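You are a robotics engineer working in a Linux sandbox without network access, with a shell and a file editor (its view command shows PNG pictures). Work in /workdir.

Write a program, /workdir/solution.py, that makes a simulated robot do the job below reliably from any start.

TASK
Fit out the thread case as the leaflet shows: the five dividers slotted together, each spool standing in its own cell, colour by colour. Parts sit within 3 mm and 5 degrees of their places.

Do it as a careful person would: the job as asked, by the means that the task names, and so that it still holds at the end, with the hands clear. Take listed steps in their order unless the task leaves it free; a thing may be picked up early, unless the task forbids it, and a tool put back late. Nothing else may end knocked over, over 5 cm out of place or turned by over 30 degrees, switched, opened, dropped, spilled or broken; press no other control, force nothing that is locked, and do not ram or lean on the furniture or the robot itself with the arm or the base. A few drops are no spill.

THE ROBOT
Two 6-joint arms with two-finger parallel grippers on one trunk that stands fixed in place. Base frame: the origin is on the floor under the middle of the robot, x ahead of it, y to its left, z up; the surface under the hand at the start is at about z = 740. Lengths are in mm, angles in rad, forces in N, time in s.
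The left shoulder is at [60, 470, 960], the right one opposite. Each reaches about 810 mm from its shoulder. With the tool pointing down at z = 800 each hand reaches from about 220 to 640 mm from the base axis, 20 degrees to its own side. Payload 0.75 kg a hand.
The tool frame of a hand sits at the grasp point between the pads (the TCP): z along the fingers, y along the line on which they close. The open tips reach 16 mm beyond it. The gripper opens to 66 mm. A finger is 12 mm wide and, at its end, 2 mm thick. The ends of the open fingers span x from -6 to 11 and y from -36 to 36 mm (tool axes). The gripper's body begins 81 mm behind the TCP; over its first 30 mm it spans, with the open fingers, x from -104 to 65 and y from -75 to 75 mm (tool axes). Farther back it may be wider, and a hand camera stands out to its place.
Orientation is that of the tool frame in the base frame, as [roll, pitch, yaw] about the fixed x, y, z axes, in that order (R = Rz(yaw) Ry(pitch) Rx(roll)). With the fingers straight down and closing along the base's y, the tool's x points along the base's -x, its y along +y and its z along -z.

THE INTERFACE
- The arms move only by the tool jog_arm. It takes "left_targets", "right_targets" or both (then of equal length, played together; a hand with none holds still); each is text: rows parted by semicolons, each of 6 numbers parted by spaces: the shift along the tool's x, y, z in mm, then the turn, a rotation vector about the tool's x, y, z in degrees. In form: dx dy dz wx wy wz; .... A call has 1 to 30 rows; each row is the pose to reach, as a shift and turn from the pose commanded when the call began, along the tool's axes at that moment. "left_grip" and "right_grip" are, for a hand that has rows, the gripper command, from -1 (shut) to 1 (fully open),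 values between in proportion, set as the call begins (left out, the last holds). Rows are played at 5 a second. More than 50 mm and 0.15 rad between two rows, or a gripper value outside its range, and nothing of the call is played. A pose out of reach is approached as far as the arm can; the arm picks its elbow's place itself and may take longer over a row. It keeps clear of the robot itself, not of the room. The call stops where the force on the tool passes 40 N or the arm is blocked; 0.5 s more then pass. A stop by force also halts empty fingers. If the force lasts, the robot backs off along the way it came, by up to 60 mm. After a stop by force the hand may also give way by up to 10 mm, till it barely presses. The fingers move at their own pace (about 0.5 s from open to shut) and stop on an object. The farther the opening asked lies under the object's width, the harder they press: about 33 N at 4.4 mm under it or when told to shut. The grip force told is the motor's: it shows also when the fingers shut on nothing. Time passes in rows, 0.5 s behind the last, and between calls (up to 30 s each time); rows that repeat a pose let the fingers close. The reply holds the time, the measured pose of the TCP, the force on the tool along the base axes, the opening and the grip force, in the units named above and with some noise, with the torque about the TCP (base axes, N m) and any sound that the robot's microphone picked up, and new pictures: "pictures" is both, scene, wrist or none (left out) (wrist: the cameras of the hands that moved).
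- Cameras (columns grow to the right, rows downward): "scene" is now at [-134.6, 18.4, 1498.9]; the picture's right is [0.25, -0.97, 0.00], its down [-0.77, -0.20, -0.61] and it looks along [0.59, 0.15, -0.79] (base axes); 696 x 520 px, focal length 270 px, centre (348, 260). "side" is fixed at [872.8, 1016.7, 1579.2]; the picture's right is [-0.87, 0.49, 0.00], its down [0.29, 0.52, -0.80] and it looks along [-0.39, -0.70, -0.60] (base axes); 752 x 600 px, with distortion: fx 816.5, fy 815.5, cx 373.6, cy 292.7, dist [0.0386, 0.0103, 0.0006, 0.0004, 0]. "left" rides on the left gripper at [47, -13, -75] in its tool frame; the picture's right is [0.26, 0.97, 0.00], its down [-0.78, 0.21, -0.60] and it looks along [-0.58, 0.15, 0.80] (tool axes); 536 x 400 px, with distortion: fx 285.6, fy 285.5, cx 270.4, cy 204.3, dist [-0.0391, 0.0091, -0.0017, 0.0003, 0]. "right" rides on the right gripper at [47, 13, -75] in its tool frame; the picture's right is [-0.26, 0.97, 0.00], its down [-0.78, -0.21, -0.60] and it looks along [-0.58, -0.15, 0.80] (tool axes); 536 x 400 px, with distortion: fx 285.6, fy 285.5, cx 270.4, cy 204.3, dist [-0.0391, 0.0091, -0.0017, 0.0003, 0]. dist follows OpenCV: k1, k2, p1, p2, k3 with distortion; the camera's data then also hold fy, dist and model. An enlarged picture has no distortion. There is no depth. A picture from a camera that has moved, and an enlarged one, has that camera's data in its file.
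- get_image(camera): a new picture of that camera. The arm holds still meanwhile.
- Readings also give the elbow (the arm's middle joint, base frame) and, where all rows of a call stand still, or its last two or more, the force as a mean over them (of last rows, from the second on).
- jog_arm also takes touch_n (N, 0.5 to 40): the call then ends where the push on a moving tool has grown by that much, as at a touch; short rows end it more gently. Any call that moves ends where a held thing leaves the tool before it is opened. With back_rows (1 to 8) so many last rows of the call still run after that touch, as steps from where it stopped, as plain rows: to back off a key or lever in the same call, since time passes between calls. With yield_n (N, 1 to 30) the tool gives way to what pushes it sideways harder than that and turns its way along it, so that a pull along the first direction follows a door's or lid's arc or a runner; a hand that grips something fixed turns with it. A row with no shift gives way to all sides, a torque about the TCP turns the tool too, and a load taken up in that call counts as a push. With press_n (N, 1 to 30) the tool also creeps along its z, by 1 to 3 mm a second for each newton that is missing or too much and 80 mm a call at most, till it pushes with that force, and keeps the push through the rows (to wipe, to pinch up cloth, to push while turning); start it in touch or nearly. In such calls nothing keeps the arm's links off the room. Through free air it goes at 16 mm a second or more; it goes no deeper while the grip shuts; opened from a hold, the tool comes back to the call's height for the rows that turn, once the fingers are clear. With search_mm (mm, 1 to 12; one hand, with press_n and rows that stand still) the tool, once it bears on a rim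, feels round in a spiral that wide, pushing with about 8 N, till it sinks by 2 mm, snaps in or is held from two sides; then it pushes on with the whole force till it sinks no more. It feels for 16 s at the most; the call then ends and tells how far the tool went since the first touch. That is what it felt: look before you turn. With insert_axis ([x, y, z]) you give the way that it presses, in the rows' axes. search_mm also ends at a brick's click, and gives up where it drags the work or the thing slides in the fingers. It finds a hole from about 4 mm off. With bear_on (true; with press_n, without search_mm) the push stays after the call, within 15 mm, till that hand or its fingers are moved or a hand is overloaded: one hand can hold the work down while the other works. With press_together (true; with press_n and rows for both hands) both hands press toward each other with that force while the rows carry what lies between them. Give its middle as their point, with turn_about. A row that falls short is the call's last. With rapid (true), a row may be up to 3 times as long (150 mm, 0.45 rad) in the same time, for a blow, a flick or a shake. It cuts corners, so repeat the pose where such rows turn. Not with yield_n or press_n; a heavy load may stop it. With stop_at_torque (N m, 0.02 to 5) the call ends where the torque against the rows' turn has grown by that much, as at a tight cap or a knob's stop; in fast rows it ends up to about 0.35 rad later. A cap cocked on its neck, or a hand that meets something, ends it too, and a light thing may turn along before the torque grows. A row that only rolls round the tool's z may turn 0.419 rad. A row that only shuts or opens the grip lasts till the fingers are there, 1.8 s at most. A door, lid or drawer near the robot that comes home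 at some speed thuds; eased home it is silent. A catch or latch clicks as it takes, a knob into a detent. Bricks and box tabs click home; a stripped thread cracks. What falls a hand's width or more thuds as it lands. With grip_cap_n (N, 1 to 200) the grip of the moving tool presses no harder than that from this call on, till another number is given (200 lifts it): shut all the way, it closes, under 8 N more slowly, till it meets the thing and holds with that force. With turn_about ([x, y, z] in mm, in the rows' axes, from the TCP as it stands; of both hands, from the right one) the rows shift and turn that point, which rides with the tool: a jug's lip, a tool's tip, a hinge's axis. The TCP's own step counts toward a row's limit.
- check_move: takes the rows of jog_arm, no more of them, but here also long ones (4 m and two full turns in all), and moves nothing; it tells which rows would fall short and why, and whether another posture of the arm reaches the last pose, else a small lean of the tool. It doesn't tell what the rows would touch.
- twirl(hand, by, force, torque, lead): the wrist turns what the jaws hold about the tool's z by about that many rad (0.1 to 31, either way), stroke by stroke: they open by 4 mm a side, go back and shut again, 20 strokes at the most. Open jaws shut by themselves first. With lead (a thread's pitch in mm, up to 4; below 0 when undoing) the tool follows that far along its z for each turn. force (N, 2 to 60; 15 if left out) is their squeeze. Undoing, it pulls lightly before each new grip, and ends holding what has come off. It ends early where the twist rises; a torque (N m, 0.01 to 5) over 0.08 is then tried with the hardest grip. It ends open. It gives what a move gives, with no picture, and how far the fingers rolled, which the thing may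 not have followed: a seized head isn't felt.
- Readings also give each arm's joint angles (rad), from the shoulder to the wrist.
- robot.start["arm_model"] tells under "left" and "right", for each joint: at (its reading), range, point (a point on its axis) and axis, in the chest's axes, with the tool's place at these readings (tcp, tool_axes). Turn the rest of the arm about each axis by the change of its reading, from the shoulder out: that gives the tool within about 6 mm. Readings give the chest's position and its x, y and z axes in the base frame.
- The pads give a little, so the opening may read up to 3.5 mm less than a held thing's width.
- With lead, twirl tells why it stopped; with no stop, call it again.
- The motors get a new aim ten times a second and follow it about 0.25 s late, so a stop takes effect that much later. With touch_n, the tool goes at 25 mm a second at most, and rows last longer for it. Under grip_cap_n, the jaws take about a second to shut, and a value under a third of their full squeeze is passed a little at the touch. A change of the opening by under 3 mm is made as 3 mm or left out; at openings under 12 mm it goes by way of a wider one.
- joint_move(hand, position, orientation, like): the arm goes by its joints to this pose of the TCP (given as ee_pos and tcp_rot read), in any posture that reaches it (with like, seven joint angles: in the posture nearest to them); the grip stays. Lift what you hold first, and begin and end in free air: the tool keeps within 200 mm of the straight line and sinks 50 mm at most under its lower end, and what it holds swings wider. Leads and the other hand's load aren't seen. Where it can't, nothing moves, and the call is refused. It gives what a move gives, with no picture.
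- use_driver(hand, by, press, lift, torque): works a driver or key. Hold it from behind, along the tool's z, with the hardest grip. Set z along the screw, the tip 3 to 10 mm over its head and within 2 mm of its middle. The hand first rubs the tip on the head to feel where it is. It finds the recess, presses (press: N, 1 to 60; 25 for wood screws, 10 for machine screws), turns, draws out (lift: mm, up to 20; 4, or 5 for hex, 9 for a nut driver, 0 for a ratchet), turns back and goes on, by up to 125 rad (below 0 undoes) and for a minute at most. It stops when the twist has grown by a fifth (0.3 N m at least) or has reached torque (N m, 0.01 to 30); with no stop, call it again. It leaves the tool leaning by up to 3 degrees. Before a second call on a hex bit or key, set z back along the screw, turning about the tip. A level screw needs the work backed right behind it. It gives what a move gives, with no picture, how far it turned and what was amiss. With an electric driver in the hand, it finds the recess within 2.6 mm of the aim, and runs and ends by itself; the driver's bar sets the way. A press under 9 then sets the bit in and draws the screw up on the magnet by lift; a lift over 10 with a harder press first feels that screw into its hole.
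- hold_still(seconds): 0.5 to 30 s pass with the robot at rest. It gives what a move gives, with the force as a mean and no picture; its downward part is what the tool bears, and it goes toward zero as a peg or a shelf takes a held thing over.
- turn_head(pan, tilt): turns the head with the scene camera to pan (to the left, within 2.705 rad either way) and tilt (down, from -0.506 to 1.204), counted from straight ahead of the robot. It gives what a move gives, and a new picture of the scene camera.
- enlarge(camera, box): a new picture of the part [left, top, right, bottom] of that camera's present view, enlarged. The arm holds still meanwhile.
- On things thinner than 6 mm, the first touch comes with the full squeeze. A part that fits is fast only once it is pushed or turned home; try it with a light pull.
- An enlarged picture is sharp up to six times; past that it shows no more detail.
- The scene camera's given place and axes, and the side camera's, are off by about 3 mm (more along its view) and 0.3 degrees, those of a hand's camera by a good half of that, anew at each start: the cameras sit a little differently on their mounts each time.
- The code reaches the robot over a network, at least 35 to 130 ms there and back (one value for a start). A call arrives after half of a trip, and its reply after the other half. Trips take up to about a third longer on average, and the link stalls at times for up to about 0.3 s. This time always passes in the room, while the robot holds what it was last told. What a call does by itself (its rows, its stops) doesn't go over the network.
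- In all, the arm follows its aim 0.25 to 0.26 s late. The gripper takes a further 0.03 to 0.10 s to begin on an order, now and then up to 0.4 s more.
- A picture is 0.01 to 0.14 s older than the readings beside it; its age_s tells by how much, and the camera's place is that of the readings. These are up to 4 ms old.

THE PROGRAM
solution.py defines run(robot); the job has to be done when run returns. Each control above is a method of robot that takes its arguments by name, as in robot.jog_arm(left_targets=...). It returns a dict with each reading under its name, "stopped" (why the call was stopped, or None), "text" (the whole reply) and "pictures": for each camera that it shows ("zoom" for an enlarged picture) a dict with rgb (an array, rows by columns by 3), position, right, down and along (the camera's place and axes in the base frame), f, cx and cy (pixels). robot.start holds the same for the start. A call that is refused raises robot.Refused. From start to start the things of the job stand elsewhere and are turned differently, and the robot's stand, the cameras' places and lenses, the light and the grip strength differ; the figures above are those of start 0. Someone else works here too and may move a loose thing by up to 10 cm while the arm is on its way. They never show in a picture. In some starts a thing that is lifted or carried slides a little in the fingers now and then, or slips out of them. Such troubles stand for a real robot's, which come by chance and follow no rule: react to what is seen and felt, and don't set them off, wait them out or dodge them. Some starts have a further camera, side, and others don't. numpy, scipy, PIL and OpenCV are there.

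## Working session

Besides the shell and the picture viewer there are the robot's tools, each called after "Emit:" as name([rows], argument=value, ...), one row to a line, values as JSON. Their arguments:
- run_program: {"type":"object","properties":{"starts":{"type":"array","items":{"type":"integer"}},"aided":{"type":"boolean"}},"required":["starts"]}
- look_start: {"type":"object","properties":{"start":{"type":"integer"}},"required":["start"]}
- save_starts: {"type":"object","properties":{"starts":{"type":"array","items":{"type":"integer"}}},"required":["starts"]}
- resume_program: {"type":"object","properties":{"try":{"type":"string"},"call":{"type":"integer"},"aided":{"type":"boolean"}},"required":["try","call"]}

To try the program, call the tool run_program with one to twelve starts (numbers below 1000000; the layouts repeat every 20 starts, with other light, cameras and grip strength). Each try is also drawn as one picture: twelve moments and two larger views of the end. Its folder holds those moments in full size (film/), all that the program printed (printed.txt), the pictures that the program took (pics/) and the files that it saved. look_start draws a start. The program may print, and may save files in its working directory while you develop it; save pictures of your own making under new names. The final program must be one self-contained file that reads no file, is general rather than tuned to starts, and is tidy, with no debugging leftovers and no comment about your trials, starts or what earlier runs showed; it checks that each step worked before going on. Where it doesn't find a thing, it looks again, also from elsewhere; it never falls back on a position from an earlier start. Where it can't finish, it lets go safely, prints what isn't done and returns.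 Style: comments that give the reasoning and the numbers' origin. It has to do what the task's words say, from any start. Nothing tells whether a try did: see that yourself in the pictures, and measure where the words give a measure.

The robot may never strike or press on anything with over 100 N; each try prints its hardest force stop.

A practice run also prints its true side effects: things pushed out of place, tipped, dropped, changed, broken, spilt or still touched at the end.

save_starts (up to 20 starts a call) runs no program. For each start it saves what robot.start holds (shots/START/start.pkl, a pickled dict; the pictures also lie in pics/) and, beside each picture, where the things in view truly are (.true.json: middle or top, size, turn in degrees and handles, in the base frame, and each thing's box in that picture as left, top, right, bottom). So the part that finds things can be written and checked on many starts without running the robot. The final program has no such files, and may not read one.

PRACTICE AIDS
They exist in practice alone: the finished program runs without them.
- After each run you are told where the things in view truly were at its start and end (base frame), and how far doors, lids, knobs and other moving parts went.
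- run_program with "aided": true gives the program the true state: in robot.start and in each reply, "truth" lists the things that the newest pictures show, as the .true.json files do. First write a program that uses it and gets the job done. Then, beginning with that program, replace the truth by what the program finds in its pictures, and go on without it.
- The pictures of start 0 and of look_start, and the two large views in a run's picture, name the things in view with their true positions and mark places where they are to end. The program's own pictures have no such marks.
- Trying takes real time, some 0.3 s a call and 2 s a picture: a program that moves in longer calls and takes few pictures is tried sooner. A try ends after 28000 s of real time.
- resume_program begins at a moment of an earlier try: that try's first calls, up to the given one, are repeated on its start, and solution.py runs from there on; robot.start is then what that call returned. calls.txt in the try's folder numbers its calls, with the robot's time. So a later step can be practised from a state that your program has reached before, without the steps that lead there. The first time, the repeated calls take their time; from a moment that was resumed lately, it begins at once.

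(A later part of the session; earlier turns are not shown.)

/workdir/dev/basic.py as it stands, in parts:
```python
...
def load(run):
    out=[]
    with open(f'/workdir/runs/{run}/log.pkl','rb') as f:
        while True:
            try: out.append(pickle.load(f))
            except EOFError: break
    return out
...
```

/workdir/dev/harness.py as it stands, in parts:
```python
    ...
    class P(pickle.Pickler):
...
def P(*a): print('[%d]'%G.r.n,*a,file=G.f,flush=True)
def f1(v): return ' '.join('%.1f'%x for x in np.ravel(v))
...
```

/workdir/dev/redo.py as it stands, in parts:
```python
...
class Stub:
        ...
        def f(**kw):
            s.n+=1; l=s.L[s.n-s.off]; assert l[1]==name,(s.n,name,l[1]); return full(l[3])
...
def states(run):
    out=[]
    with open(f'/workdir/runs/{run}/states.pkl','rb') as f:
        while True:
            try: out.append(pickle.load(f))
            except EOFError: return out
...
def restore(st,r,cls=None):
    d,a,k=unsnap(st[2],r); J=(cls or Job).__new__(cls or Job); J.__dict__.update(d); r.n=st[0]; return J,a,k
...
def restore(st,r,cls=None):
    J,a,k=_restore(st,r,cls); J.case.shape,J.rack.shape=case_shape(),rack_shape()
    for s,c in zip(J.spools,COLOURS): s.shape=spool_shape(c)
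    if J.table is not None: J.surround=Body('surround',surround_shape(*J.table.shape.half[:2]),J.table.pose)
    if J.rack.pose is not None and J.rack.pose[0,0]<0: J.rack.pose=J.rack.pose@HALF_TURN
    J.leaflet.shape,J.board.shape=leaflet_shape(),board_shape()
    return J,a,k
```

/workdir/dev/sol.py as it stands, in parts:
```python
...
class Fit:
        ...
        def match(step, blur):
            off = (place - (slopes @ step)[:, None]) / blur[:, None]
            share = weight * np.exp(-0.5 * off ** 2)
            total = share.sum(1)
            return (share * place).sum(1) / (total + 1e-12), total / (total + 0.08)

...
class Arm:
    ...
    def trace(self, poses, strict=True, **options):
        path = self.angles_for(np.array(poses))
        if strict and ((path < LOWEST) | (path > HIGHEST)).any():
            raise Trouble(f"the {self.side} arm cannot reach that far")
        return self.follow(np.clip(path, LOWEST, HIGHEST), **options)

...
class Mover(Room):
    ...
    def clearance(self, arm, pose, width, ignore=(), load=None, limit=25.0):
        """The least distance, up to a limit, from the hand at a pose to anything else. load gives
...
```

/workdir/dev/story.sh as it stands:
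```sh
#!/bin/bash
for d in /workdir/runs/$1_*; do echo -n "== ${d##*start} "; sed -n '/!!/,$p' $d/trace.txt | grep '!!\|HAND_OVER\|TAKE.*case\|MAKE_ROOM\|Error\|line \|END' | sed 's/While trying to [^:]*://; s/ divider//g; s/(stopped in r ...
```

```bash
cd /workdir; sh dev/story.sh 021 | cut -c1-220 | head -60; grep -n "orange" runs/021_start413/trace.txt | head -3; awk '/orange/{f=1} f' runs/021_start413/trace.txt | head -40 | cut -c1-200
```

```text
== 310 [301] !! the red spool is not where it was expected;[799] END t=1119;
== 313 
== 400 
== 407 [117] !! the left arm was stopped 6 (left hand): the held thing left the ;[363] TAKE t=531 right case ;[908] END t=1253;
== 413 [338] !! the right arm was stopped 1 (right hand): at 40 N (the readings;[358] !! the right arm was stopped 1 (right hand): at 42 N (the readings;[380] !! the right arm was stopped 1 (right hand): at 43 N (the rea
== 415 
3:[16]   missing ['orange spool'] lying ['yellow spool']
107:[321] FIT_SPOOL t=436 orange spool 
108:[321] SEARCH t=436 orange spool
[16]   missing ['orange spool'] lying ['yellow spool']
[16] FIT_DIVIDER t=22
[20]   r46 w90/562 m2.6 case 91/261 98/548 at(346.2 -76.0 -7.5) 
[23]   r10 w90/670 m2.4 rack 84/312 93/460  
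[23] DRAG t=44 
[28]   r43 w89/445 m12.0 case 88/281 97/607 at(346.2 -76.0 -7.5) 
[31]   r12 w89/626 m4.0 boar 77/98 95/212  
[31] TAKE t=70 right case   
[34]   r24 w96/283 m3.4 case 96/159 97/471 at(346.2 -75.9 -7.5) 
[37]   r6 w96/271 m0.4 case 96/170 97/455 at(346.2 -75.9 -7.5) 
[56]   r23 w94/184 m1.2 case 94/159 97/495 at(384.9 -0.8 4.6) 
[56] TAKE t=95 left long divider    
[61]   r24 w97/450 m0.7 long 94/76 97/139  
[64]   r6 w98/465 m0.1 long 97/87 98/136  
[68]   r6 w95/310 m0.4 long 94/49 96/97  
[69] SLOT_IN t=118 left 
[72]   r25 w89/214 m1.6 case 83/130 99/368 at(384.9 -0.9 4.6) long 96/65 96/65 slot(-9.8 0.8 19.9|-8.1 -1.4 46.6|-0.1) hold(-25.8 -0.7 10.1|-0.1)
[75]   r6 w83/179 m0.6 case 74/107 99/342 at(384.9 -0.9 4.6) long 96/65 95/61 slot(-8.5 -0.3 2.3|-6.9 0.4 28.2|-0.3) hold(-25.8 -0.7 10.1|-0.1)
[78]   r6 w85/169 m0.3 case 78/101 98/327 at(384.9 -0.9 4.6) long 96/65 92/56 slot(-7.9 0.6 -8.6|-6.4 0.0 17.2|0.1) hold(-25.6 -0.7 10.1|-0.3)
[83]   r6 w85/172 m0.4 case 77/103 98/317 at(384.9 -0.9 4.6) long 96/65 95/53 slot(0.3 0.3 -5.8|1.6 -1.2 17.8|0.4) hold(-25.5 -0.7 10.1|-0.6)
[86]   r6 w85/170 m0.3 case 78/101 98/327 at(384.9 -0.9 4.6) long 96/67 95/56 slot(0.7 0.4 -5.9|1.0 -0.7 4.7|0.4) hold(-25.6 -0.7 10.2|-0.5)
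[89]   r6 w85/165 m0.4 case 78/98 98/334 at(384.8 -0.8 4.6) long 96/66 94/60 slot(1.0 0.0 -5.5|1.0 0.2 -7.7|-0.0) hold(-25.7 -0.7 10.4|-0.3)
[92]   r6 w88/153 m0.2 case 81/87 98/321 at(384.8 -0.8 4.6) long 96/66 91/52 slot(0.1 -0.0 -18.5|0.1 0.4 -18.0|-0.1) hold(-25.7 -0.7 10.2|-0.1)
[95]   r6 w88/138 m0.2 case 80/70 97/314 at(384.8 -0.4 4.5) long 96/68 89/42 slot(0.0 0.4 -29.3|0.0 -0.1 -31.4|0.1) hold(-25.7 -0.7 10.4|-0.6)
[99]   r6 w84/194 m0.4 case 75/114 97/358 at(384.8 -0.4 4.5) long 96/74 94/74 slot(0.2 0.6 -29.6|0.2 0.2 -31.4|0.1) 
[99] FIT_DIVIDER t=156
[99] TAKE t=156 left long divider    
[102]   r23 w98/437 m1.3 long 94/68 96/183  
[105]   r6 w98/443 m0.3 long 93/77 96/171  
[109]   r6 w97/288 m0.4 long 94/49 96/137  
[110] SLOT_IN t=169 left 
[113]   r23 w94/315 m0.4 case 88/134 98/434 at(384.8 -0.4 4.5) long 96/65 95/56 slot(-10.2 0.8 21.8|-8.7 -0.1 47.4|-0.2) hold(-26.7 -0.7 11.2|0.1)
[116]   r6 w99/292 m0.3 case 98/139 97/415 at(384.7 -0.4 4.5) long 96/66 95/53 slot(-9.3 0.6 4.6|-7.8 -0.1 29.7|0.0) hold(-26.6 -0.7 11.3|-0.1)
[119]   r6 w94/273 m0.4 case 88/123 97/406 at(384.8 -0.4 4.5) long 96/67 95/53 slot(-9.2 -0.3 -8.1|-7.8 0.1 16.4|-0.0) hold(-26.6 -0.7 11.4|-0.2)
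[124]   r6 w91/262 m0.1 case 85/123 97/402 at(384.7 -0.5 4.5) long 96/66 90/43 slot(-0.2 0.2 -8.8|1.2 -0.6 15.7|-0.1) hold(-26.6 -0.7 11.7|-0.2)
[127]   r6 w90/263 m0.2 case 82/119 98/410 at(384.7 -0.4 4.5) long 96/67 92/49 slot(0.4 0.1 -8.8|0.7 -1.4 2.8|-0.2) hold(-26.7 -0.7 11.8|-0.1)
[130]   r6 w90/260 m0.1 case 84/125 97/405 at(384.6 -0.4 4.5) long 96/66 93/56 slot(0.8 0.3 -8.6|0.8 0.7 -8.0|-0.2) hold(-26.8 -0.7 11.8|0.3)
[133]   r6 w80/193 m0.4 case 56/57 97/428 at(384.6 -0.4 4.5) long 96/66 91/43 slot(0.6 -0.4 -24.2|0.6 -0.3 -24.0|-0.2) hold(-26.8 -0.6 12.0|0.2)
[136]   r6 w82/179 m0.4 case 57/46 97/426 at(384.6 -0.4 4.5) long 96/67 89/39 slot(0.6 -0.5 -30.9|0.6 -0.0 -31.0|-0.1) hold(-27.0 -0.6 11.9|0.1)
[140]   r6 w97/281 m0.1 case 93/125 98/419 at(384.6 -0.4 4.5) long 96/74 93/68 slot(1.1 -0.4 -30.0|1.1 -0.5 -31.5|0.0) 
```

```bash
cd /workdir; cat src/d_arm.py
```

```text
# ---------------------------------------------------------------------------------------------
# The arms. They are soft and their readings are some degrees off, so each keeps two models: how
# its joints trail their commands, and where the hand truly is at given readings.
# ---------------------------------------------------------------------------------------------

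UPPER_ARM, FOREARM, HAND = np.array([59.55, 0, 300]), 300.0, 199.75      # from arm_model
OPEN = 66.0
TOUCHING = np.zeros(6)              # a push of no force
# Well inside the joints' ranges, and away from a straight elbow or wrist, where the least shift
# of the tool would swing the joints far.
LOWEST = np.array([-2.6, -1.50, 0.42, -1.50, 0.12, -2.92])
HIGHEST = np.array([2.6, 1.19, 3.02, 1.50, 2.10, 2.92])


def spin(axis, angles):
    """Rotation matrices about the y (1) or z (2) axis."""
    a, b = (axis + 1) % 3, (axis + 2) % 3
    rot = np.zeros(np.shape(angles) + (3, 3))
    rot[..., axis, axis] = 1
    rot[..., a, a] = rot[..., b, b] = np.cos(angles)
    rot[..., b, a], rot[..., a, b] = np.sin(angles), -np.sin(angles)
    return rot


def chain(q):
    """From the shoulder: the tool's pose, and for each joint its axis and a point on it."""
    swung = spin(2, q[0])
    bent = swung @ spin(1, q[1] + q[2])
    rolled = bent @ spin(2, q[3])
    tool = rolled @ spin(1, q[4]) @ spin(2, q[5])
    elbow = swung @ spin(1, q[1]) @ UPPER_ARM
    wrist = elbow + FOREARM * bent[:, 2]
    axes = np.array([Z, swung[:, 1], swung[:, 1], bent[:, 2], rolled[:, 1], tool[:, 2]])
    points = np.array([0 * Z, 0 * Z, elbow, wrist, wrist, wrist])
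    return frame(tool, wrist + HAND * tool[:, 2]), axes, points


def unchain(poses):
    """The joint angles, elbow up, for tool poses from the shoulder."""
    wrist = poses[..., :3, 3] - HAND * poses[..., :3, 2]
    span, upper = norm(wrist, axis=-1), norm(UPPER_ARM)
    drop = np.arccos(wrist[..., 2] / span)
    above, below = (np.arccos(np.clip((span ** 2 + a ** 2 - b ** 2) / (2 * span * a), -1, 1))
                    for a, b in ((upper, FOREARM), (FOREARM, upper)))
    swing = np.arctan2(wrist[..., 1], wrist[..., 0])
    shoulder = drop - above - np.arctan2(UPPER_ARM[0], UPPER_ARM[2])
    rest = spin(1, -drop - below) @ spin(2, -swing) @ poses[..., :3, :3]
    return np.stack([swing, shoulder, drop + below - shoulder,
                     np.arctan2(rest[..., 1, 2], rest[..., 0, 2]),
                     np.arccos(np.clip(rest[..., 2, 2], -1, 1)),
                     np.arctan2(rest[..., 2, 1], -rest[..., 2, 0])], -1)


def burden(q):
    """The torque (N m) of the arm's weight on each joint, for about a kilogram a link."""
    upper, fore = np.sin(q[..., 1] + 0.2), np.sin(q[..., 1] + q[..., 2])
    steep = np.cos(q[..., 1] + q[..., 2])
    (c3, c4), (s3, s4) = (np.moveaxis(f(q[..., 3:5]), -1, 0) for f in (np.cos, np.sin))
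    elbow = 5.6 * fore + 0.8 * (fore * c4 + steep * c3 * s4)
    return np.stack([0 * fore, 9.6 * upper + elbow, elbow, -0.8 * fore * s3 * s4,
                     0.8 * (steep * s4 + fore * c3 * c4), 0 * fore], -1)


def hand_pieces(side, width):
    """The hand as blocks of 2 x 2 x 2 corners in the tool frame, from the task and pictures."""
    lens = -13 if side == "left" else 13
    rings = [[(z, -x, x, s * width / 2, s * (width / 2 + thick)) for z, x, thick in pair]
             for s in (-1, 1)
             for pair in (((16, 5, 1.5), (0, 9, 7)), ((0, 9, 7), (-45, 20, 24)),
                          ((-45, 29, 25), (-81, 27, 42)))]
    rings += [[(z, *across) for z in depth] for depth, across in (
        ((-81, -105), (-28, 28, -75, 75)),                  # the fingers' rail
        ((-68, -95), (25, 65, lens - 15, lens + 15)),      # the camera
        ((-95, -142), (-114, -25, -25, 25)),               # the housing opposite
        ((-105, -230), (-30, 30, -35, 35)))]                # the wrist
    return np.array([[[[(x, y, ring[0]) for y in ring[3:]] for x in ring[1:3]] for ring in pair]
                     for pair in rings], float)


@functools.cache
def hand_points(side, width):
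    """Points all over the hand, closer together on the fingers."""
    points = []
    for piece in hand_pieces(side, width):
        gap = 6 if piece[..., 2].max() > -1 else 17
        shares = [np.linspace(0, 1, 2 + int(norm(np.diff(piece, axis=k), axis=-1).max() / gap))
                  for k in range(3)]
        block = np.einsum("ai,bj,ck,ijkx->abcx", *(np.c_[1 - s, s] for s in shares), piece)
        skin = np.ones(block.shape[:3], bool)
        skin[1:-1, 1:-1, 1:-1] = False
        points.append(block[skin])
    return np.vstack(points)


class Trouble(Exception):
    """A step did not work out, and the table has to be looked over before going on."""


class Arm:
    """One arm: its readings, its two models, and the moves that allow for them."""

    # What is unknown at first, as standard deviations: the joints' zeros, their give under the
    # burden, where the shoulder is, where the hand sits, and a rest that changes with posture.
    DOUBT = np.r_[0.02, 0.02, 0.03, 0.05, 0.05, 0.05, 0, 0.001, 0.001, 0.015, 0.015, 0,
                  [4] * 3, [0.005] * 3, [1] * 3, [0.003] * 3, [0.6] * 3, [0.003] * 3]
    # A picture is a moment older than its readings, and the joints tremble by so much (rad).
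    TREMBLE = np.array([0.0005, 0.0005, 0.0005, 0.002, 0.003, 0.002])
    STIFFNESS = np.array([80, 80, 80, 10, 10, 10])      # N m per rad, from the sag and the torques
    TRAIL = 0.022                   # rad; friction explains 0.016, so more is a touch or a lost aim

    def __init__(self, robot, side):
        self.robot, self.side, start = robot, side, robot.start
        chest = shift(*start["chest position"])
        self.shoulder = chest @ shift(*start["arm_model"][side]["point"][1])
        self.mount = inv(self.reported(start)) @ Picture(start["pictures"][side]).pose
        self.errors, self.doubt = np.zeros(len(self.DOUBT)), np.diag(self.DOUBT ** 2)
        self.sense = np.zeros(6)            # which way each joint last went, -1..1
        self.trail = np.zeros((2, 6))       # what lag() has been found to miss, going down and up
        self.aim = None                     # the pose last commanded, None where that isn't known
        self.anchored = False               # whether aim is known exactly
        self.push = TOUCHING
        self.held = self.hold = None        # the body in the hand, and its pose in the tool frame
        self.grip = None                    # the opening that was read as it was taken
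        self.q = self.goal = unchain(inv(self.shoulder) @ self.reported(start))
        self.rest = np.array([1.1 if side == "left" else -1.1, -0.2, 1.75, 0, 1.5, 0])
        self.read(start)

    def reported(self, reply):
        rot = Rotation.from_euler("xyz", reply[self.side + "_tcp_rot"]).as_matrix()
        return frame(rot, reply[self.side + "_ee_pos"])

    def read(self, reply):
        q = unchain(inv(self.shoulder) @ self.reported(reply))
        if reply[self.side + "_joint angles"][5] < 0:       # the wrist is bent the other way
            q[3:] = wrapped(q[3] + np.pi), -q[4], wrapped(q[5] + np.pi)
        kept = np.r_[np.ones(24), np.full(6, np.exp(-norm(q - self.q) / 0.4))]
        self.errors *= kept
        self.doubt = self.doubt * np.outer(kept, kept) + np.diag((1 - kept ** 2) * self.DOUBT ** 2)
        self.q, self.width = q, reply[self.side + "_width"]
        self.update()

    def update(self):
        self.zero, self.give, root, tip, rest = self.errors.reshape(5, 6)
        self.root, self.tip = twisted(self.shoulder, root), twisted(np.eye(4), tip + rest)
        self.pose = self.pose_at(self.q)
        if self.held:
            self.held.pose = self.pose @ self.hold

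    def bend(self, q):
        return self.zero + self.give * burden(q)

    def pose_at(self, q):
        """Where the tool truly is when the joints read q."""
        return self.root @ chain(q + self.bend(q))[0] @ self.tip

    def angles_for(self, poses):
        true = unchain(inv(self.root) @ poses @ inv(self.tip))
        return true - self.bend(true)

    def strain(self, poses):
        """How awkward poses are: 0 at ease, 1 for each joint that is half way from there to its
        limit, and inf where too little is left for the corrections that follow from looking."""
        q = self.angles_for(poses)
        room = np.minimum((q - LOWEST) / (0.4, 0.2, 0.55, 1.0, 0.5, 0.6),
                          (HIGHEST - q) / (0.4, 0.12, 0.3, 1.0, 0.3, 0.6))
        return np.where(room.min(-1) > 0.12, (1 / np.clip(room, 0.12, 1) - 1).sum(-1), np.inf)

    def freedom(self, things):
        """The freedom of things that ride on the hand, and how the errors move the hand."""
        _, axes, points = chain(self.q + self.bend(self.q))
        reach = self.pose[:3, 3] - self.root[:3, 3]
        joints = np.vstack([np.cross(axes, reach - points).T, axes.T])
        root = np.block([[np.eye(3), np.cross(np.eye(3), reach).T], [np.zeros((3, 3)), np.eye(3)]])
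        tip = np.kron(np.eye(2), self.pose[:3, :3])
        slopes = np.hstack([joints, joints * burden(self.q), root, tip, tip])
        spread = slopes @ self.doubt @ slopes.T + joints * self.TREMBLE ** 2 @ joints.T
        return Freedom(things, self.pose[:3, 3], np.linalg.cholesky(spread)), slopes

    def learn(self, freedom, slopes):
        """A Kalman step from where a fit has found the hand."""
        before = freedom.basis @ freedom.basis.T
        gain = self.doubt @ slopes.T @ inv(before)
        self.errors += gain @ freedom.moved
        self.doubt -= gain @ (before - freedom.spread) @ gain.T
        self.update()

    def forget(self):
        """Allow for what has been learnt being partly wrong."""
        self.doubt = 0.95 * self.doubt + 0.05 * np.diag(self.DOUBT ** 2)

    def lag(self, q):
        """Reading less command (rad): sag, and friction against the way that each joint goes.
        The figures were measured by moving the joints to and fro."""
        weight = burden(q)
        sag = np.array([0, 4.6, 2, 0, 0, 0]) + weight * (0, 1.4, 1.4, 11, 11, 0)
        friction = np.array([3.5, 2, 3.5, 2.5, 2.5, 5]) + abs(weight) * (0, 0.9, 0.9, 0, 0, 0)
        return ((sag - self.sense * friction) / 1000
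                + self.trail.mean(0) + self.sense * (self.trail[1] - self.trail[0]) / 2)

    def follow(self, path, width=None, push=None, **options):
        """Lead the joints through these readings, five a second. push is the force and torque
        (N, N m) that the tool is to build up on what it touches, or None in free air; there, what
        the joints fall short by at the end is remembered and allowed for from then on."""
        if width is not None:
            options[self.side + "_grip"] = float(np.clip(width / (OPEN / 2) - 1, -1, 1))
        pushes = np.linspace(self.push, TOUCHING if push is None else push, len(path) + 1)[1:]
        for first in range(0, len(path), 30):
            if self.aim is None:
                self.aim, self.goal = self.shoulder @ chain(self.q - self.lag(self.q))[0], self.q
            rows = []
            for q, self.push in zip(path[first:first + 30], pushes[first:]):
                self.sense, self.goal = np.clip(self.sense + (q - self.goal) / 0.001, -1, 1), q
                tool, axes, points = chain(q)
                torque = np.c_[np.cross(axes, tool[:3, 3] - points) / 1000, axes] @ self.push
                aim = self.shoulder @ chain(q - self.lag(q) + torque / self.STIFFNESS)[0]
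                row = twist_to(inv(self.aim) @ aim, np.eye(4)) / (1, 1, 1, DEG, DEG, DEG)
                rows.append(" ".join(f"{number:.3f}" for number in row))
            reply = self.robot.jog_arm(**{self.side + "_targets": "; ".join(rows)}, **options)
            self.aim = aim
            self.read(reply)
            if reply["stopped"] or "out of reach" in reply["text"]:
                self.aim, self.goal, self.push, self.anchored = None, self.q, TOUCHING, False
            if reply["stopped"]:
                raise Trouble(f"the {self.side} arm was stopped ({reply['stopped']})")
        if push is None:
            share = 0.55 + 0.3 * np.outer((-1, 1), self.sense)
            self.trail = np.clip(self.trail + share * (self.q - self.goal), -self.TRAIL, self.TRAIL)
            self.anchored &= abs(self.trail).max() < self.TRAIL
        return reply

    def anchor(self):
        """Rows count from the pose last commanded, which no reading tells: command one outright."""
        self.sense[:], self.trail[:] = 0, 0
        aim = self.shoulder @ chain(self.q - self.lag(self.q))[0]
        angles = Rotation.from_matrix(aim[:3, :3]).as_euler("xyz")
        with contextlib.suppress(self.robot.Refused):
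            self.read(self.robot.joint_move(hand=self.side, position=aim[:3, 3].tolist(),
                                            orientation=angles.tolist()))
            self.aim, self.goal, self.anchored = aim, self.q, True

    def trace(self, poses, strict=True, **options):
        path = self.angles_for(np.array(poses))
        if strict and ((path < LOWEST) | (path > HIGHEST)).any():
            raise Trouble(f"the {self.side} arm cannot reach that far")
        return self.follow(np.clip(path, LOWEST, HIGHEST), **options)

    def line(self, pose, step=15.0, **options):
        """Go straight to a pose in steps of at most so many mm, slowing down towards it."""
        start = self.pose_at(self.goal)
        twist = twist_to(pose, start)
        count = 1 + int(1.6 * max(norm(twist[:3]) / step, norm(twist[3:]) / 0.09))
        shares = np.sin(np.linspace(0, np.pi / 2, count + 1)[1:])
        return self.trace([twisted(start, share * twist) for share in shares], **options)

    def settle(self, pose, within=1.0, tries=4, step=15.0):
        """Go to a pose, and go on correcting until the readings put the tool that near to it.
        Friction leaves it up to 10 mm off; if it is more, something is in the way."""
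        self.line(pose, step)
        for _ in range(tries):
            off = norm(twist_to(pose, self.pose) * (1, 1, 0.6, 60, 60, 60))
            if off < within:
                break
            if off > 13:
                raise Trouble(f"the {self.side} hand does not get where it is sent")
            self.goal = self.q
            self.trace([pose])
```

```bash
cd /workdir; sed -n 105,128p runs/021_start413/trace.txt | cut -c1-330; cd dev; python3 - <<'E'
from redo import *
from harness import f1
for run in ('021_start413','021_start313'):
    r=Stub(run); S=states(run)
    n0=[s[0] for s in S if s[1]=='search'][0]
    for s in S:
        if s[1]=='look' and n0<=s[0]<n0+19:
            J,a,k=restore(s,r); A=a[0]; P=A.pose
            print(s[0],'tcp',f1(P[:3,3]),'z',P[:3,2].round(2),'x',P[:3,0].round(2),'q',A.q.round(2),'root',f1((A.root-A.shoulder)[:3,3]),'clr %.1f'%J.clearance(A,P,A.width,[J.spools[1]]))
    if '413' in run:
      for l in r.L:
        if 329<=l[0]<=340 and l[1]!='enlarge':
            d=l[3]; print(l[0],l[1],d['right_ee_pos'],d['right_wrist_force'],d['right_torque'],d['right_width'])
E
```

```text
[317]   r6 w95/370 m0.7 case 97/158 95/305 at(365.5 -57.8 1.4) red  94/105 76/22 cell(0.9 -0.0 1.7|0.3 0.1) hold(-3.2 0.6 19.8|12.0)
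[321]   r6 w93/584 m0.5 red  89/65 85/67 cell(1.5 -0.1 0.0|0.0 0.0) case 94/236 92/335 at(365.6 -57.7 1.4) 
[321] FIT_SPOOL t=436 orange spool 
[321] SEARCH t=436 orange spool
[324]   r7 w94/310 m1.3 
[327]   r7 w94/203 m0.3 
[327] NOTE orange spool 1 90 3.9 [ 459. -519.] L
[327] TAKE t=445 right orange spool    
[330]   r23 w94/101 m0.5 oran 93/98 88/21 at(224.2 -507.4 756.4|93) 
[333]   r7 w96/132 m0.3 oran 96/132 88/21 at(224.2 -507.5 756.3|94) 
[338] !! While trying to stand the orange spool in its cell: the right arm was stopped (stopped in row 1 (right hand): the force on the tool passed its limit at 40 N (the readings are from after the stop); the commanded pose is now the measured one)
[338] WITHDRAW t=461
[343] SURVEY t=471
[346]   missing [] lying ['orange spool', 'yellow spool']
[346] FIT_SPOOL t=471 orange spool 
[346] SEARCH t=471 orange spool
[349]   r7 w91/104 m0.5 
[349] NOTE orange spool 1 90 3.6 [ 459. -519.] L
[349] TAKE t=476 right orange spool    
[352]   r23 w93/100 m0.4 oran 93/100 85/22 at(224.2 -507.4 756.6|93) 
[355]   r6 w96/129 m0.4 oran 96/129 88/21 at(224.1 -507.5 756.3|94) 
[358] !! While trying to stand the orange spool in its cell: the right arm was stopped (stopped in row 1 (right hand): the force on the tool passed its limit at 42 N (the readings are from after the stop); the commanded pose is now the measured one)
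[358] WITHDRAW t=490
[363] SURVEY t=500
322 tcp 260.2 -418.2 897.0 z [-0.47 -0.13 -0.87] x [-0.84 -0.22  0.49] q [ 0.29  0.04  2.22 -0.07  1.39  0.02] root 1.9 -5.1 4.1 clr 25.0
325 tcp 271.9 -496.8 911.7 z [-0.5   0.   -0.86] x [-0.86 -0.    0.5 ] q [-0.05  0.02  2.19 -0.1   1.45 -0.06] root 1.7 -5.4 4.6 clr 25.0
328 tcp 254.1 -507.8 832.7 z [-0.34  0.06 -0.94] x [-0.    1.    0.07] q [-0.16  0.06  2.43 -0.07  1.    1.38] root 1.6 -5.5 4.7 clr 25.0
331 tcp 240.0 -507.2 799.2 z [-0.34  0.05 -0.94] x [0.01 1.   0.05] q [-0.17  0.15  2.5  -0.08  0.84  1.4 ] root 1.7 -5.5 4.8 clr 25.0
329 jog_arm [244.7, -511.8, 827.8] [1.3, 0.5, 1.4] [0.02, 0.01, 0.04] 45.6
331 jog_arm [232.9, -510.7, 795.4] [0.2, 0.1, 0.4] [0.04, 0.05, 0.05] 45.6
332 jog_arm [232.5, -511.5, 795.1] [0.1, 0.2, 1.1] [-0.01, 0.04, 0.0] 45.6
334 jog_arm [221.5, -510.6, 764.4] [0.3, 1.4, 17.3] [0.02, -0.27, 0.01] 44.6
335 jog_arm [221.7, -510.7, 764.1] [-0.5, 0.9, 28.1] [-0.02, -0.44, 0.02] 44.0
336 jog_arm [222.0, -510.8, 763.9] [-2.4, 1.9, 34.4] [0.0, -0.54, 0.04] 43.4
337 jog_arm [222.1, -511.0, 763.7] [-2.3, 2.9, 38.1] [0.01, -0.54, 0.1] 43.2
338 jog_arm [221.4, -510.9, 764.3] [-2.8, -1.8, 11.5] [-0.05, -0.24, -0.01] 44.4
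339 jog_arm [222.9, -511.0, 764.0] [0.5, -1.7, 2.7] [-0.02, 0.0, -0.01] 41.4
340 jog_arm [219.4, -511.2, 765.4] [-3.2, -1.9, 15.2] [-0.07, -0.23, -0.02] 49.6
347 tcp 262.6 -417.9 899.1 z [-0.47 -0.12 -0.87] x [-0.84 -0.23  0.48] q [ 0.27  0.01  2.23 -0.07  1.4  -0.01] root 4.5 -3.0 2.2 clr 25.0
350 tcp 274.6 -506.1 911.2 z [-0.48  0.13 -0.87] x [-0.84  0.23  0.5 ] q [-0.19  0.01  2.18 -0.04  1.46  0.05] root 4.3 -3.2 2.0 clr 25.0
353 tcp 255.3 -505.5 833.5 z [-0.34  0.04 -0.94] x [-0.01  1.    0.04] q [-0.14  0.03  2.45 -0.09  1.01  1.41] root 4.0 -3.0 2.0 clr 25.0
356 tcp 242.9 -506.1 799.5 z [-0.34  0.06 -0.94] x [0.01 1.   0.06] q [-0.17  0.12  2.51 -0.08  0.85  1.39] root 4.1 -3.0 2.1 clr 25.0
361 tcp 229.3 -504.6 766.1 z [-0.35  0.07 -0.94] x [0.01 1.   0.07] q [-0.18  0.24  2.56 -0.07  0.7   1.37] root 4.1 -2.9 2.0 clr 14.8
```

```bash
cd /workdir; cat src/g_job.py
```

```text
# ---------------------------------------------------------------------------------------------
# The dividers.
# ---------------------------------------------------------------------------------------------

LEANS = (0, 12, 22, 30, 36)         # leaning towards its shoulder, a hand reaches farther
PASSING = 4.0                       # the cost of passing a divider on to the other arm
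DRAG = np.array([9, 9, 3, 0, 0, 0.25])      # the most to pull with: twice what the case needs


def is_long(divider):
    return divider.shape.half[0] > INNER[0]


def divider_grasps(divider):
    """Tool poses between a divider's middle notches, tips 20 mm under its upper edge, and their
    costs: the more the hand leans, the less its camera sees of the divider."""
    if isinstance(divider.on, Arm):
        return inv(divider.on.hold)[None], np.zeros(1)
    places = (-26, 26) if is_long(divider) else (0,)
    return (np.array([shift(along, 0, 11) @ tilted(tilt) for along in places for tilt in LEANS]),
            (np.array(LEANS * len(places)) / 30) ** 2)


class Fitter(Mover):
    """Slots in the dividers, and slides the case to where that can be done and back."""

    placed = False                  # whether the case stands where it is to be filled and left
    hemmed_in = None                # a part that the fingers cannot get round as things stand

    def plan_slot(self, arm, divider, slot, grasp):
        """The cost of putting a divider into a slot with a grasp, and which way round."""
        slots = self.case.pose @ slot @ BOTH_WAYS
        start = arm.strain(slots @ slanted(divider.shape.half[0], -10, 22, 26) @ grasp)
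        cost, way = self.best(arm, slots @ grasp, 12, 35, [divider], start / 2)
        return cost, slot @ BOTH_WAYS[way or 0]

    def plan_divider(self, arm, divider, slot):
        """The cost of the best way to bring a divider to a slot, and the pose that takes it."""
        plans = []
        for grasp, extra in zip(*divider_grasps(divider)):
            picks = divider.pose @ BOTH_WAYS @ grasp
            cost, way = (0, 0) if arm.held else self.best(arm, picks, PLY + GAPE, 50, [divider])
            cost += extra + self.plan_slot(arm, divider, slot, grasp)[0]
            plans.append((cost, picks[way or 0]))
        return min(plans, key=by_score)

    def open_slots(self):
        """The dividers still to go in, each with a slot. Those of a kind are alike, so whichever
        is at hand goes first. The slots nearest the rack stay open longest, for passing on."""
        dividers = [divider for divider in self.dividers if divider.slot is None]
        dividers.sort(key=lambda one: (one.name, one.on not in self.arms, one.missed,
                                       one.on is self.rack))
        shoulder = (inv(self.case.pose) @ self.nearest(self.rack.middle).root)[:3, 3]
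        slots = [slot for slot in SLOTS if all(one.slot is not slot for one in self.dividers)]
        slots.sort(key=lambda slot: (slot[1, 0], -norm(slot[:3, 3] - shoulder)))
        return list(zip(dividers, slots))

    def plan_passage(self, arm, divider, slot):
        """As plan_divider, and the slot to go to: that one, or else a nearer one from which the
        other arm can take the divider on."""
        direct = (*self.plan_divider(arm, divider, slot), slot)
        near = [near for one, near in self.open_slots() if one.name == divider.name][-1]
        if direct[0] < PASSING or near is slot:
            return direct
        cost, tool = self.plan_divider(arm, divider, near)
        waiting = Body(divider.name, divider.shape, self.case.pose @ near)
        cost += PASSING + self.plan_divider(self.other(arm), waiting, slot)[0]
        return min(direct, (cost, tool, near), key=by_score)

    def slot_in(self, arm, slot):
        """A groove leaves half a millimetre of play, less than the arm can hold. So the ends go
        in one by one, each swaying a little under a light push until it finds its groove."""
        divider = arm.held
        half = divider.shape.half[0]

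        def tool(*place):
            return self.case.pose @ slot @ slanted(half, *place) @ inv(arm.hold)

        def corners(wide=False):
            """Both lower corners: how far ahead of and beside their places, and over the rim."""
            self.look(arm, self.case, divider, wide=wide)
            ends = np.array([(half, 0, -15), (-half, 0, -15)])
            return (carry(inv(self.case.pose @ slot) @ divider.pose, ends) - ends - 30 * Z).T

        def push(forward, down=0):
            return np.r_[forward * (self.case.pose @ slot)[:3, 0] - down * Z, 0, 0, 0]

        def circling(stage, rounds):
            """The share of the way, and two offsets that go round, wider with each try."""
            tries[stage] += 1
            angles = np.arange(1, 6 * rounds + 1) * np.pi / 3
            radius = 1 + tries[stage]
            return zip(angles / angles[-1], radius * np.sin(angles), radius * np.cos(angles))

        tries = collections.Counter()
        self.go(arm, tool(-10, 22, 26))
        forward, aside, height = corners(wide=True)
        while height.max() > -27.5 and tries["down"] < 5:
            if max(tries.values(), default=0) > 5:
                raise Trouble(f"the {divider.name} does not go into its grooves")
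            if height[0] > -3 or abs(aside).max() > 6 or forward[0] < -14:
                # Dip the leading corner into the case, short of the wall.
                tries["dip"] += 1
                if height.min() < 0:
                    arm.line(raised(arm.pose, 4 - height.min()), 6)
                arm.settle(tool(-10, 5, 26), 2)
                corners()
                arm.settle(tool(-9, -8, 26), 2)
            elif height[1] < -4.5 and abs(aside[1]) < 2.5:
                # Both ends are in. At a slant of 8 mm it would wedge, so level it and go by steps.
                poses = [tool(along * (share < 1) / 2, max(height.max() - 13 * share, -30), 0,
                              (across / 2, across / 2))
                         for share, across, along in circling("down", 3)]
                arm.trace(poses, push=push(0, tries["down"] / 2))
            elif forward[0] > -2.5:
                # The leading end is in. Bring the other close over its groove, then feel for that.
                arm.line(tool(0, -8, 12), 6, push=push(1))
                off = corners()[1, 1]
                arm.trace([tool(0, -8, 11 - 11 * share, (0, (1 - share / 2) * 1.4 * across - off))
                           for share, across, _ in circling("rear", 4)], push=push(1))
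            else:
                # Slide the leading end forward against the wall, swaying across its groove.
                arm.settle(tool(-9, -8, 26), 1.2)
                arm.trace([tool(-8 + 6.5 * share, -8, 26, (across, across))
                           for share, across, _ in circling("front", 3)], push=push(0.6))
            forward, aside, height = corners()
        self.let_go(arm, 9, 45)
        if corners()[2].max() > -28:
            raise Trouble(f"the {divider.name} is not right down")

    def case_places(self, distances, angles):
        """Poses of the case at these distances from its home, turned by these angles."""
        return np.array([twisted(self.home, np.r_[way[:3, 0] * distance, Z * angle * DEG])
                         for distance in distances for way in COMPASS for angle in angles])

    def case_room(self, goal):
        """The least room that the case has on its straight way to a pose."""
        twist, outline = twist_to(goal, self.case.pose), self.case.shape.outline(Z, 14)[0]
        outline = outline[(abs(outline[:, :2]) >= OUTER).any(1)]
        points = np.vstack([carry(twisted(self.case.pose, share * twist), outline)
                            for share in (0.4, 0.7, 1)])
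        return min(-self.table.distance(points).max() + 15, points[:, 0].min() - 200,
                   *(body.distance(points).min() for body in self.bodies
                     if body not in self.with_load(self.case)))

    def plan_drag(self, goal):
        """The arm that is to slide the case to a pose, and its grip, on a wall between grooves."""
        start, twist = self.case.pose, twist_to(goal, self.case.pose)
        walls = [shift(x, INNER[1] + WALL / 2) for x in PITCH * (np.arange(4) - 1.5)]
        walls += [shift(INNER[0] + WALL / 2, y) @ turn(Z * np.pi / 2) for y in SHORT_AT]
        grips = np.array([side @ wall @ way @ shift(z=RIM - 4) @ tilted(tilt) for side in BOTH_WAYS
                          for wall in walls for way in BOTH_WAYS for tilt in LEANS])
        # A pull that misses the middle by d turns the case by d / (80 mm)^2 for each mm it goes.
        moment = np.cross(grips[:, :3, 3] @ start[:3, :3].T, twist[:3])[:, 2]
        askew = ((moment - 80 ** 2 * twist[5]) / (norm(twist[:3]) + 10) / 25) ** 2
        plans = [(*self.best(arm, start @ grips, WALL + GAPE, 50,
                             extra=askew + self.effort(arm, goal @ grips, 50)), arm)
                 for arm in self.arms if not arm.held]
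        _, number, arm = min(plans, key=by_score)
        if number is None:
            raise Trouble("the case's wall is out of reach")
        return arm, grips[number]

    def drag(self, goal):
        """Slide the case to a pose by a grip on its wall."""
        if norm(twist_to(goal, self.case.pose) * (1, 1, 1, 100, 100, 100)) < 10:
            return
        arm, grip = self.plan_drag(goal)
        self.acquaint(arm)
        self.take(arm, self.case, self.case.pose @ grip, WALL, 50)
        start, twist = self.case.pose, twist_to(goal, self.case.pose)
        grip, push = inv(start) @ arm.pose, TOUCHING
        for share in (*np.linspace(0, 1, 3 + int(norm(twist[:3]) / 10))[1:], 1, 1):
            aim = twisted(start, share * twist) @ grip
            arm.line(aim, push=push)
            # The hand gives about 6 mm to a newton, so this finds the friction in a few steps.
            more = twist_to(aim, arm.pose) * (0.13, 0.13, 0.06, 0, 0, 4)
            push = np.clip(push + more, -DRAG, DRAG)
            slid = twist_to(arm.pose @ inv(grip), start) * (1, 1, 0, 0, 0, 1)
            self.put(self.case, twisted(start, slid))
        arm.follow([arm.q] * 3, push=TOUCHING)
        self.let_go(arm, GAPE, 50)
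        self.look(arm, self.case, wide=True)

    def free_places(self, places, costs):
        """The numbers of the places that the case can be slid to, the cheapest first."""
        return (k for k in np.argsort(costs)
                if np.isfinite(costs[k]) and self.case_room(places[k]) > 15)

    def fetch_case(self, arm, pairs):
        """Draw the case to where the arm can bring each of these dividers to its slot with ease."""
        start = self.case.pose
        self.placed = False
        places = self.case_places((18, 32, 60, 85, 110, 140, 170, 200),
                                  (0, -12, 12, -25, 25, -40, 40))
        twists = np.array([twist_to(place, self.home) for place in places])
        away = norm(twists[:, :3], axis=1)
        costs = away / 70 + abs(twists[:, 5]) * 6 + 2 * (away > 40)     # 2: it has to go back
        rough = costs.copy()            # by reach alone; only the best few are planned in full
        for _, kind in itertools.groupby(pairs, key=lambda pair: pair[0].name):
            dividers, slots = zip(*kind)
            grasps, extra = divider_grasps(dividers[-1])
            tools = ((places[:, None] @ slots)[:, :, None] @ BOTH_WAYS)[:, :, :, None] @ grasps
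            own, onward = ((self.effort(one, tools, 50) + extra).min((2, 3)).T
                           for one in (arm, self.other(arm)))
            rough += np.minimum(own, own.min(0) + PASSING + onward).sum(0)
        best = (np.inf, None)
        for k in itertools.islice(self.free_places(places, rough), 20):
            if rough[k] < best[0]:
                self.put(self.case, places[k])
                cost = costs[k] + sum(self.plan_passage(arm, *pair)[0] for pair in pairs)
                best = min(best, (cost, k), key=by_score)
                self.put(self.case, start)
        if best[1] is None:
            raise Trouble("the case cannot be brought within reach")
        self.drag(places[best[1]])

    def at_home(self, pose):
        """The case is to end within 50 mm and 30 degrees of where it stood; this keeps a margin."""
        away = twist_to(pose, self.home)
        return norm(away[:3]) < 42 and abs(away[5]) < 23 * DEG

    def return_case(self):
        """Slide the case back home by the shortest way that leaves all cells within reach. A hand
        that leans by 20 degrees reaches 660 mm from its shoulder."""
        places = np.r_[[self.case.pose], self.case_places((0, 15, 28, 37), (0, -9, 9, -18, 18))]
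        cells = (places[:, None] @ CELLS)[..., :2, 3]
        reach = np.min([norm(cells - arm.root[:2, 3], axis=2) for arm in self.arms], 0).max(1)
        costs = [norm(twist_to(place, self.case.pose) * (1, 1, 1, 0, 0, 150))
                 + norm(twist_to(place, self.home) * (1, 1, 1, 0, 0, 100)) ** 2 / 40
                 if self.at_home(place) else np.inf for place in places]
        costs += np.maximum(reach - 660, 0) ** 2 / 10 + 30 * (np.arange(len(places)) > 0)
        self.drag(next((places[k] for k in self.free_places(places, costs)), self.home))
        self.placed = self.at_home(self.case.pose)

    def need_room(self, part, cost):
        """A cramped grasp is tried only after making room has not helped."""
        if np.isinf(cost) or cost > CRAMPED and part.missed < 2:
            self.hemmed_in = part
            part.missed += 1
            raise Trouble(f"the {part.name} cannot be taken as it lies")

    def pick_flat(self, divider):
        """Take a fallen divider by its two long edges, the fingertips down on what it lies on:
        between its notches, or at an end, which may jut out past its neighbours in the rack."""
        places = np.outer((26, 78, 97) if is_long(divider) else (58, 71), (-1, 1)).ravel()
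        tools = divider.pose @ [side @ shift(x) @ turn(X * np.pi / 2) @ shift(z=16) @ way @ DOWN
                                for x in places for side in BOTH_WAYS for way in BOTH_WAYS]
        extra = np.repeat(places / 60, 4) ** 2
        cost, number, arm = min(((*self.best(arm, tools, 40, 60, [divider], extra), arm)
                                 for arm in self.arms), key=by_score)
        self.need_room(divider, cost)
        self.acquaint(self.other(arm))
        self.acquaint(arm)
        self.pick(arm, divider, tools[number] @ shift(z=3), 30, 60, 10)

    def hand_over(self, divider, slot):
        """The other hand takes a divider that is held by its edges by the faces, towards its other
        end. The two meet at right angles, each leaning by 45 degrees."""
        giver, taker = divider.on, self.other(divider.on)
        grasps = [shift(26 * is_long(divider), 0, 11) @ tilted(tilt) for tilt in LEANS]
        onward = [min(self.plan_slot(taker, divider, slot, grasp)[0], 12) for grasp in grasps]
        grasps = BOTH_WAYS[int(inv(giver.hold)[0, 3] > 0)] @ grasps
        meetings = np.array([shift(x, y, TABLE + 160) @ yaw @ turn(X * roll * DEG)
                             for x in (340, 410, 480) for y in (-60, 0, 60)
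                             for yaw in COMPASS for roll in (45, -45)])
        extra = self.effort(giver, meetings @ inv(giver.hold), 60)[:, None] + onward
        _, number = self.best(taker, np.concatenate(meetings[:, None] @ grasps), 30, 60, [divider],
                              extra.ravel())
        if number is None:
            raise Trouble(f"the hands cannot meet to pass the {divider.name}")
        meeting, grasp = divmod(number, len(grasps))
        self.go(giver, meetings[meeting] @ inv(giver.hold))
        self.look(giver, divider, wide=True)
        self.pick(taker, divider, divider.pose @ grasps[grasp], PLY, 60, 26)

    def arm_for(self, divider, slot):
        if divider.on in self.arms:
            return divider.on
        arm = self.nearest(divider.middle)
        if self.ground(divider.middle) is not self.case:
            return arm
        return min(arm, self.other(arm), key=lambda one: self.plan_divider(one, divider, slot)[0])

    def fit_divider(self):
        """Bring the next divider into its slot, from wherever and however it is now."""
        divider, slot = self.open_slots()[0]
        if divider.on not in self.arms and (divider.on is not self.rack or divider.missed):
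            self.search(divider)
            if lean(divider.pose) > 50 * DEG:
                self.pick_flat(divider)
        if divider.on in self.arms and divider.on.grip > 15:
            self.hand_over(divider, slot)
        arm = self.arm_for(divider, slot)
        self.acquaint(arm)
        # An empty case is easiest to move, so that is the time to see to all five.
        pairs = [pair for pair in self.open_slots() if pair[0] is divider
                 or pair[0].on is self.rack and self.arm_for(*pair) is arm]
        empty = len(pairs) == len(SLOTS) and not arm.held
        wanted, limit = (pairs, 3.5) if empty else (pairs[:1], 14)
        if any(self.plan_passage(arm, *pair)[0] > limit for pair in wanted):
            self.fetch_case(arm, pairs)
        slot = self.open_slots()[0][1]
        cost, tool, goal = self.plan_passage(arm, divider, slot)
        if np.isinf(cost):
            raise Trouble(f"the {divider.name} or its slot is out of reach")
        if not arm.held:
            self.pick(arm, divider, tool, PLY, 50)
        self.slot_in(arm, self.plan_slot(arm, divider, goal, inv(arm.hold))[1])
        if goal is slot:
            divider.slot = slot
```

```bash
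cd /workdir/dev; cat > t_force.py <<'E'
"""largest forces read, by the phase of the job"""
from redo import *
import re,collections
D=collections.defaultdict(list)
for run in sys.argv[1:]:
    ev=[(int(m[1]),m[2]+' '+('spool' if 'spool' in m[3] else 'div' if 'div' in m[3] else 'case' if 'case' in m[3] else '')) for l in open(f'/workdir/runs/{run}/trace.txt') if (m:=re.match(r'\[(\d+)\] ([A-Z_]+) t=(.*)',l))]
    for l in load(run):
        if l[1]!='jog_arm': continue
        side='left' if 'left_targets' in l[2] else 'right'; ph=[e for n,e in ev if n<l[0]][-1]
        if ph.startswith('TAKE'): ph+=' shut' if l[3][side+'_grip_force']>15 else ' open'
        D[ph].append((norm(l[3][side+'_wrist_force']),run[9:],l[0]))
for ph,v in sorted(D.items()):
    v.sort(reverse=True); print('%-17s'%ph,len(v),np.percentile([x[0] for x in v],(50,90,99)).round(1),*['%.0f(%s:%d)'%x for x in v[:6]])
E
python3 t_force.py $(ls ../runs | grep -E '^0(14|21)' | grep -v 413)
```

```text
DRAG              34 [2.7 4.  4.3] 4(313:27) 4(84:30) 4(84:27) 4(84:26) 4(68:26) 4(84:29)
FIT_DIVIDER       65 [2.9 4.  4.5] 5(68:18) 4(74:18) 4(84:18) 4(310:17) 4(84:17) 4(78:19)
FIT_SPOOL spool   49 [2.7 3.8 4.3] 4(76:282) 4(74:310) 4(75:299) 4(78:269) 4(310:292) 4(75:298)
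INSPECT spool     95 [3.2 4.2 5.1] 6(76:672) 5(74:725) 5(84:833) 5(415:662) 5(75:699) 5(75:698)
SEARCH div        12 [2.7 3.3 3.5] 4(407:223) 3(407:126) 3(87:196) 3(87:197) 3(407:225) 3(407:224)
SEARCH spool      298 [2.2 3.6 4.7] 5(87:894) 5(415:346) 5(87:891) 5(78:322) 5(87:840) 4(78:321)
SET_DOWN          2627 [2.  4.6 6.9] 11(69:676) 11(69:641) 9(75:547) 9(69:678) 9(313:704) 8(74:406)
SLOT_IN           1621 [2.5 4.9 7.4] 10(78:260) 10(400:163) 9(400:164) 9(78:261) 9(407:315) 9(69:93)
TAKE case open    198 [1.8 3.6 4.7] 6(74:304) 5(74:32) 5(84:36) 5(84:38) 5(68:33) 4(74:31)
TAKE case shut    306 [ 6.   9.  12.8] 15(313:41) 13(74:285) 13(75:280) 13(69:283) 12(84:297) 12(84:298)
TAKE div open     405 [1.6 3.  3.9] 4(407:228) 4(84:119) 4(87:201) 4(74:97) 4(407:65) 4(74:236)
TAKE div shut     204 [2.6 7.8 9.3] 10(75:104) 9(400:177) 9(75:103) 9(69:57) 9(69:56) 9(415:67)
TAKE spool open   1258 [1.6 3.4 5.6] 19(74:868) 18(75:388) 18(74:867) 17(74:866) 17(75:387) 14(75:386)
TAKE spool shut   606 [ 2.8  7.  12.4] 21(75:390) 20(75:389) 20(74:870) 19(74:869) 18(407:785) 18(407:786)
WITHDRAW          247 [1.9 3.6 4.8] 5(69:737) 5(76:674) 5(87:899) 5(69:739) 5(69:738) 4(76:676)
```

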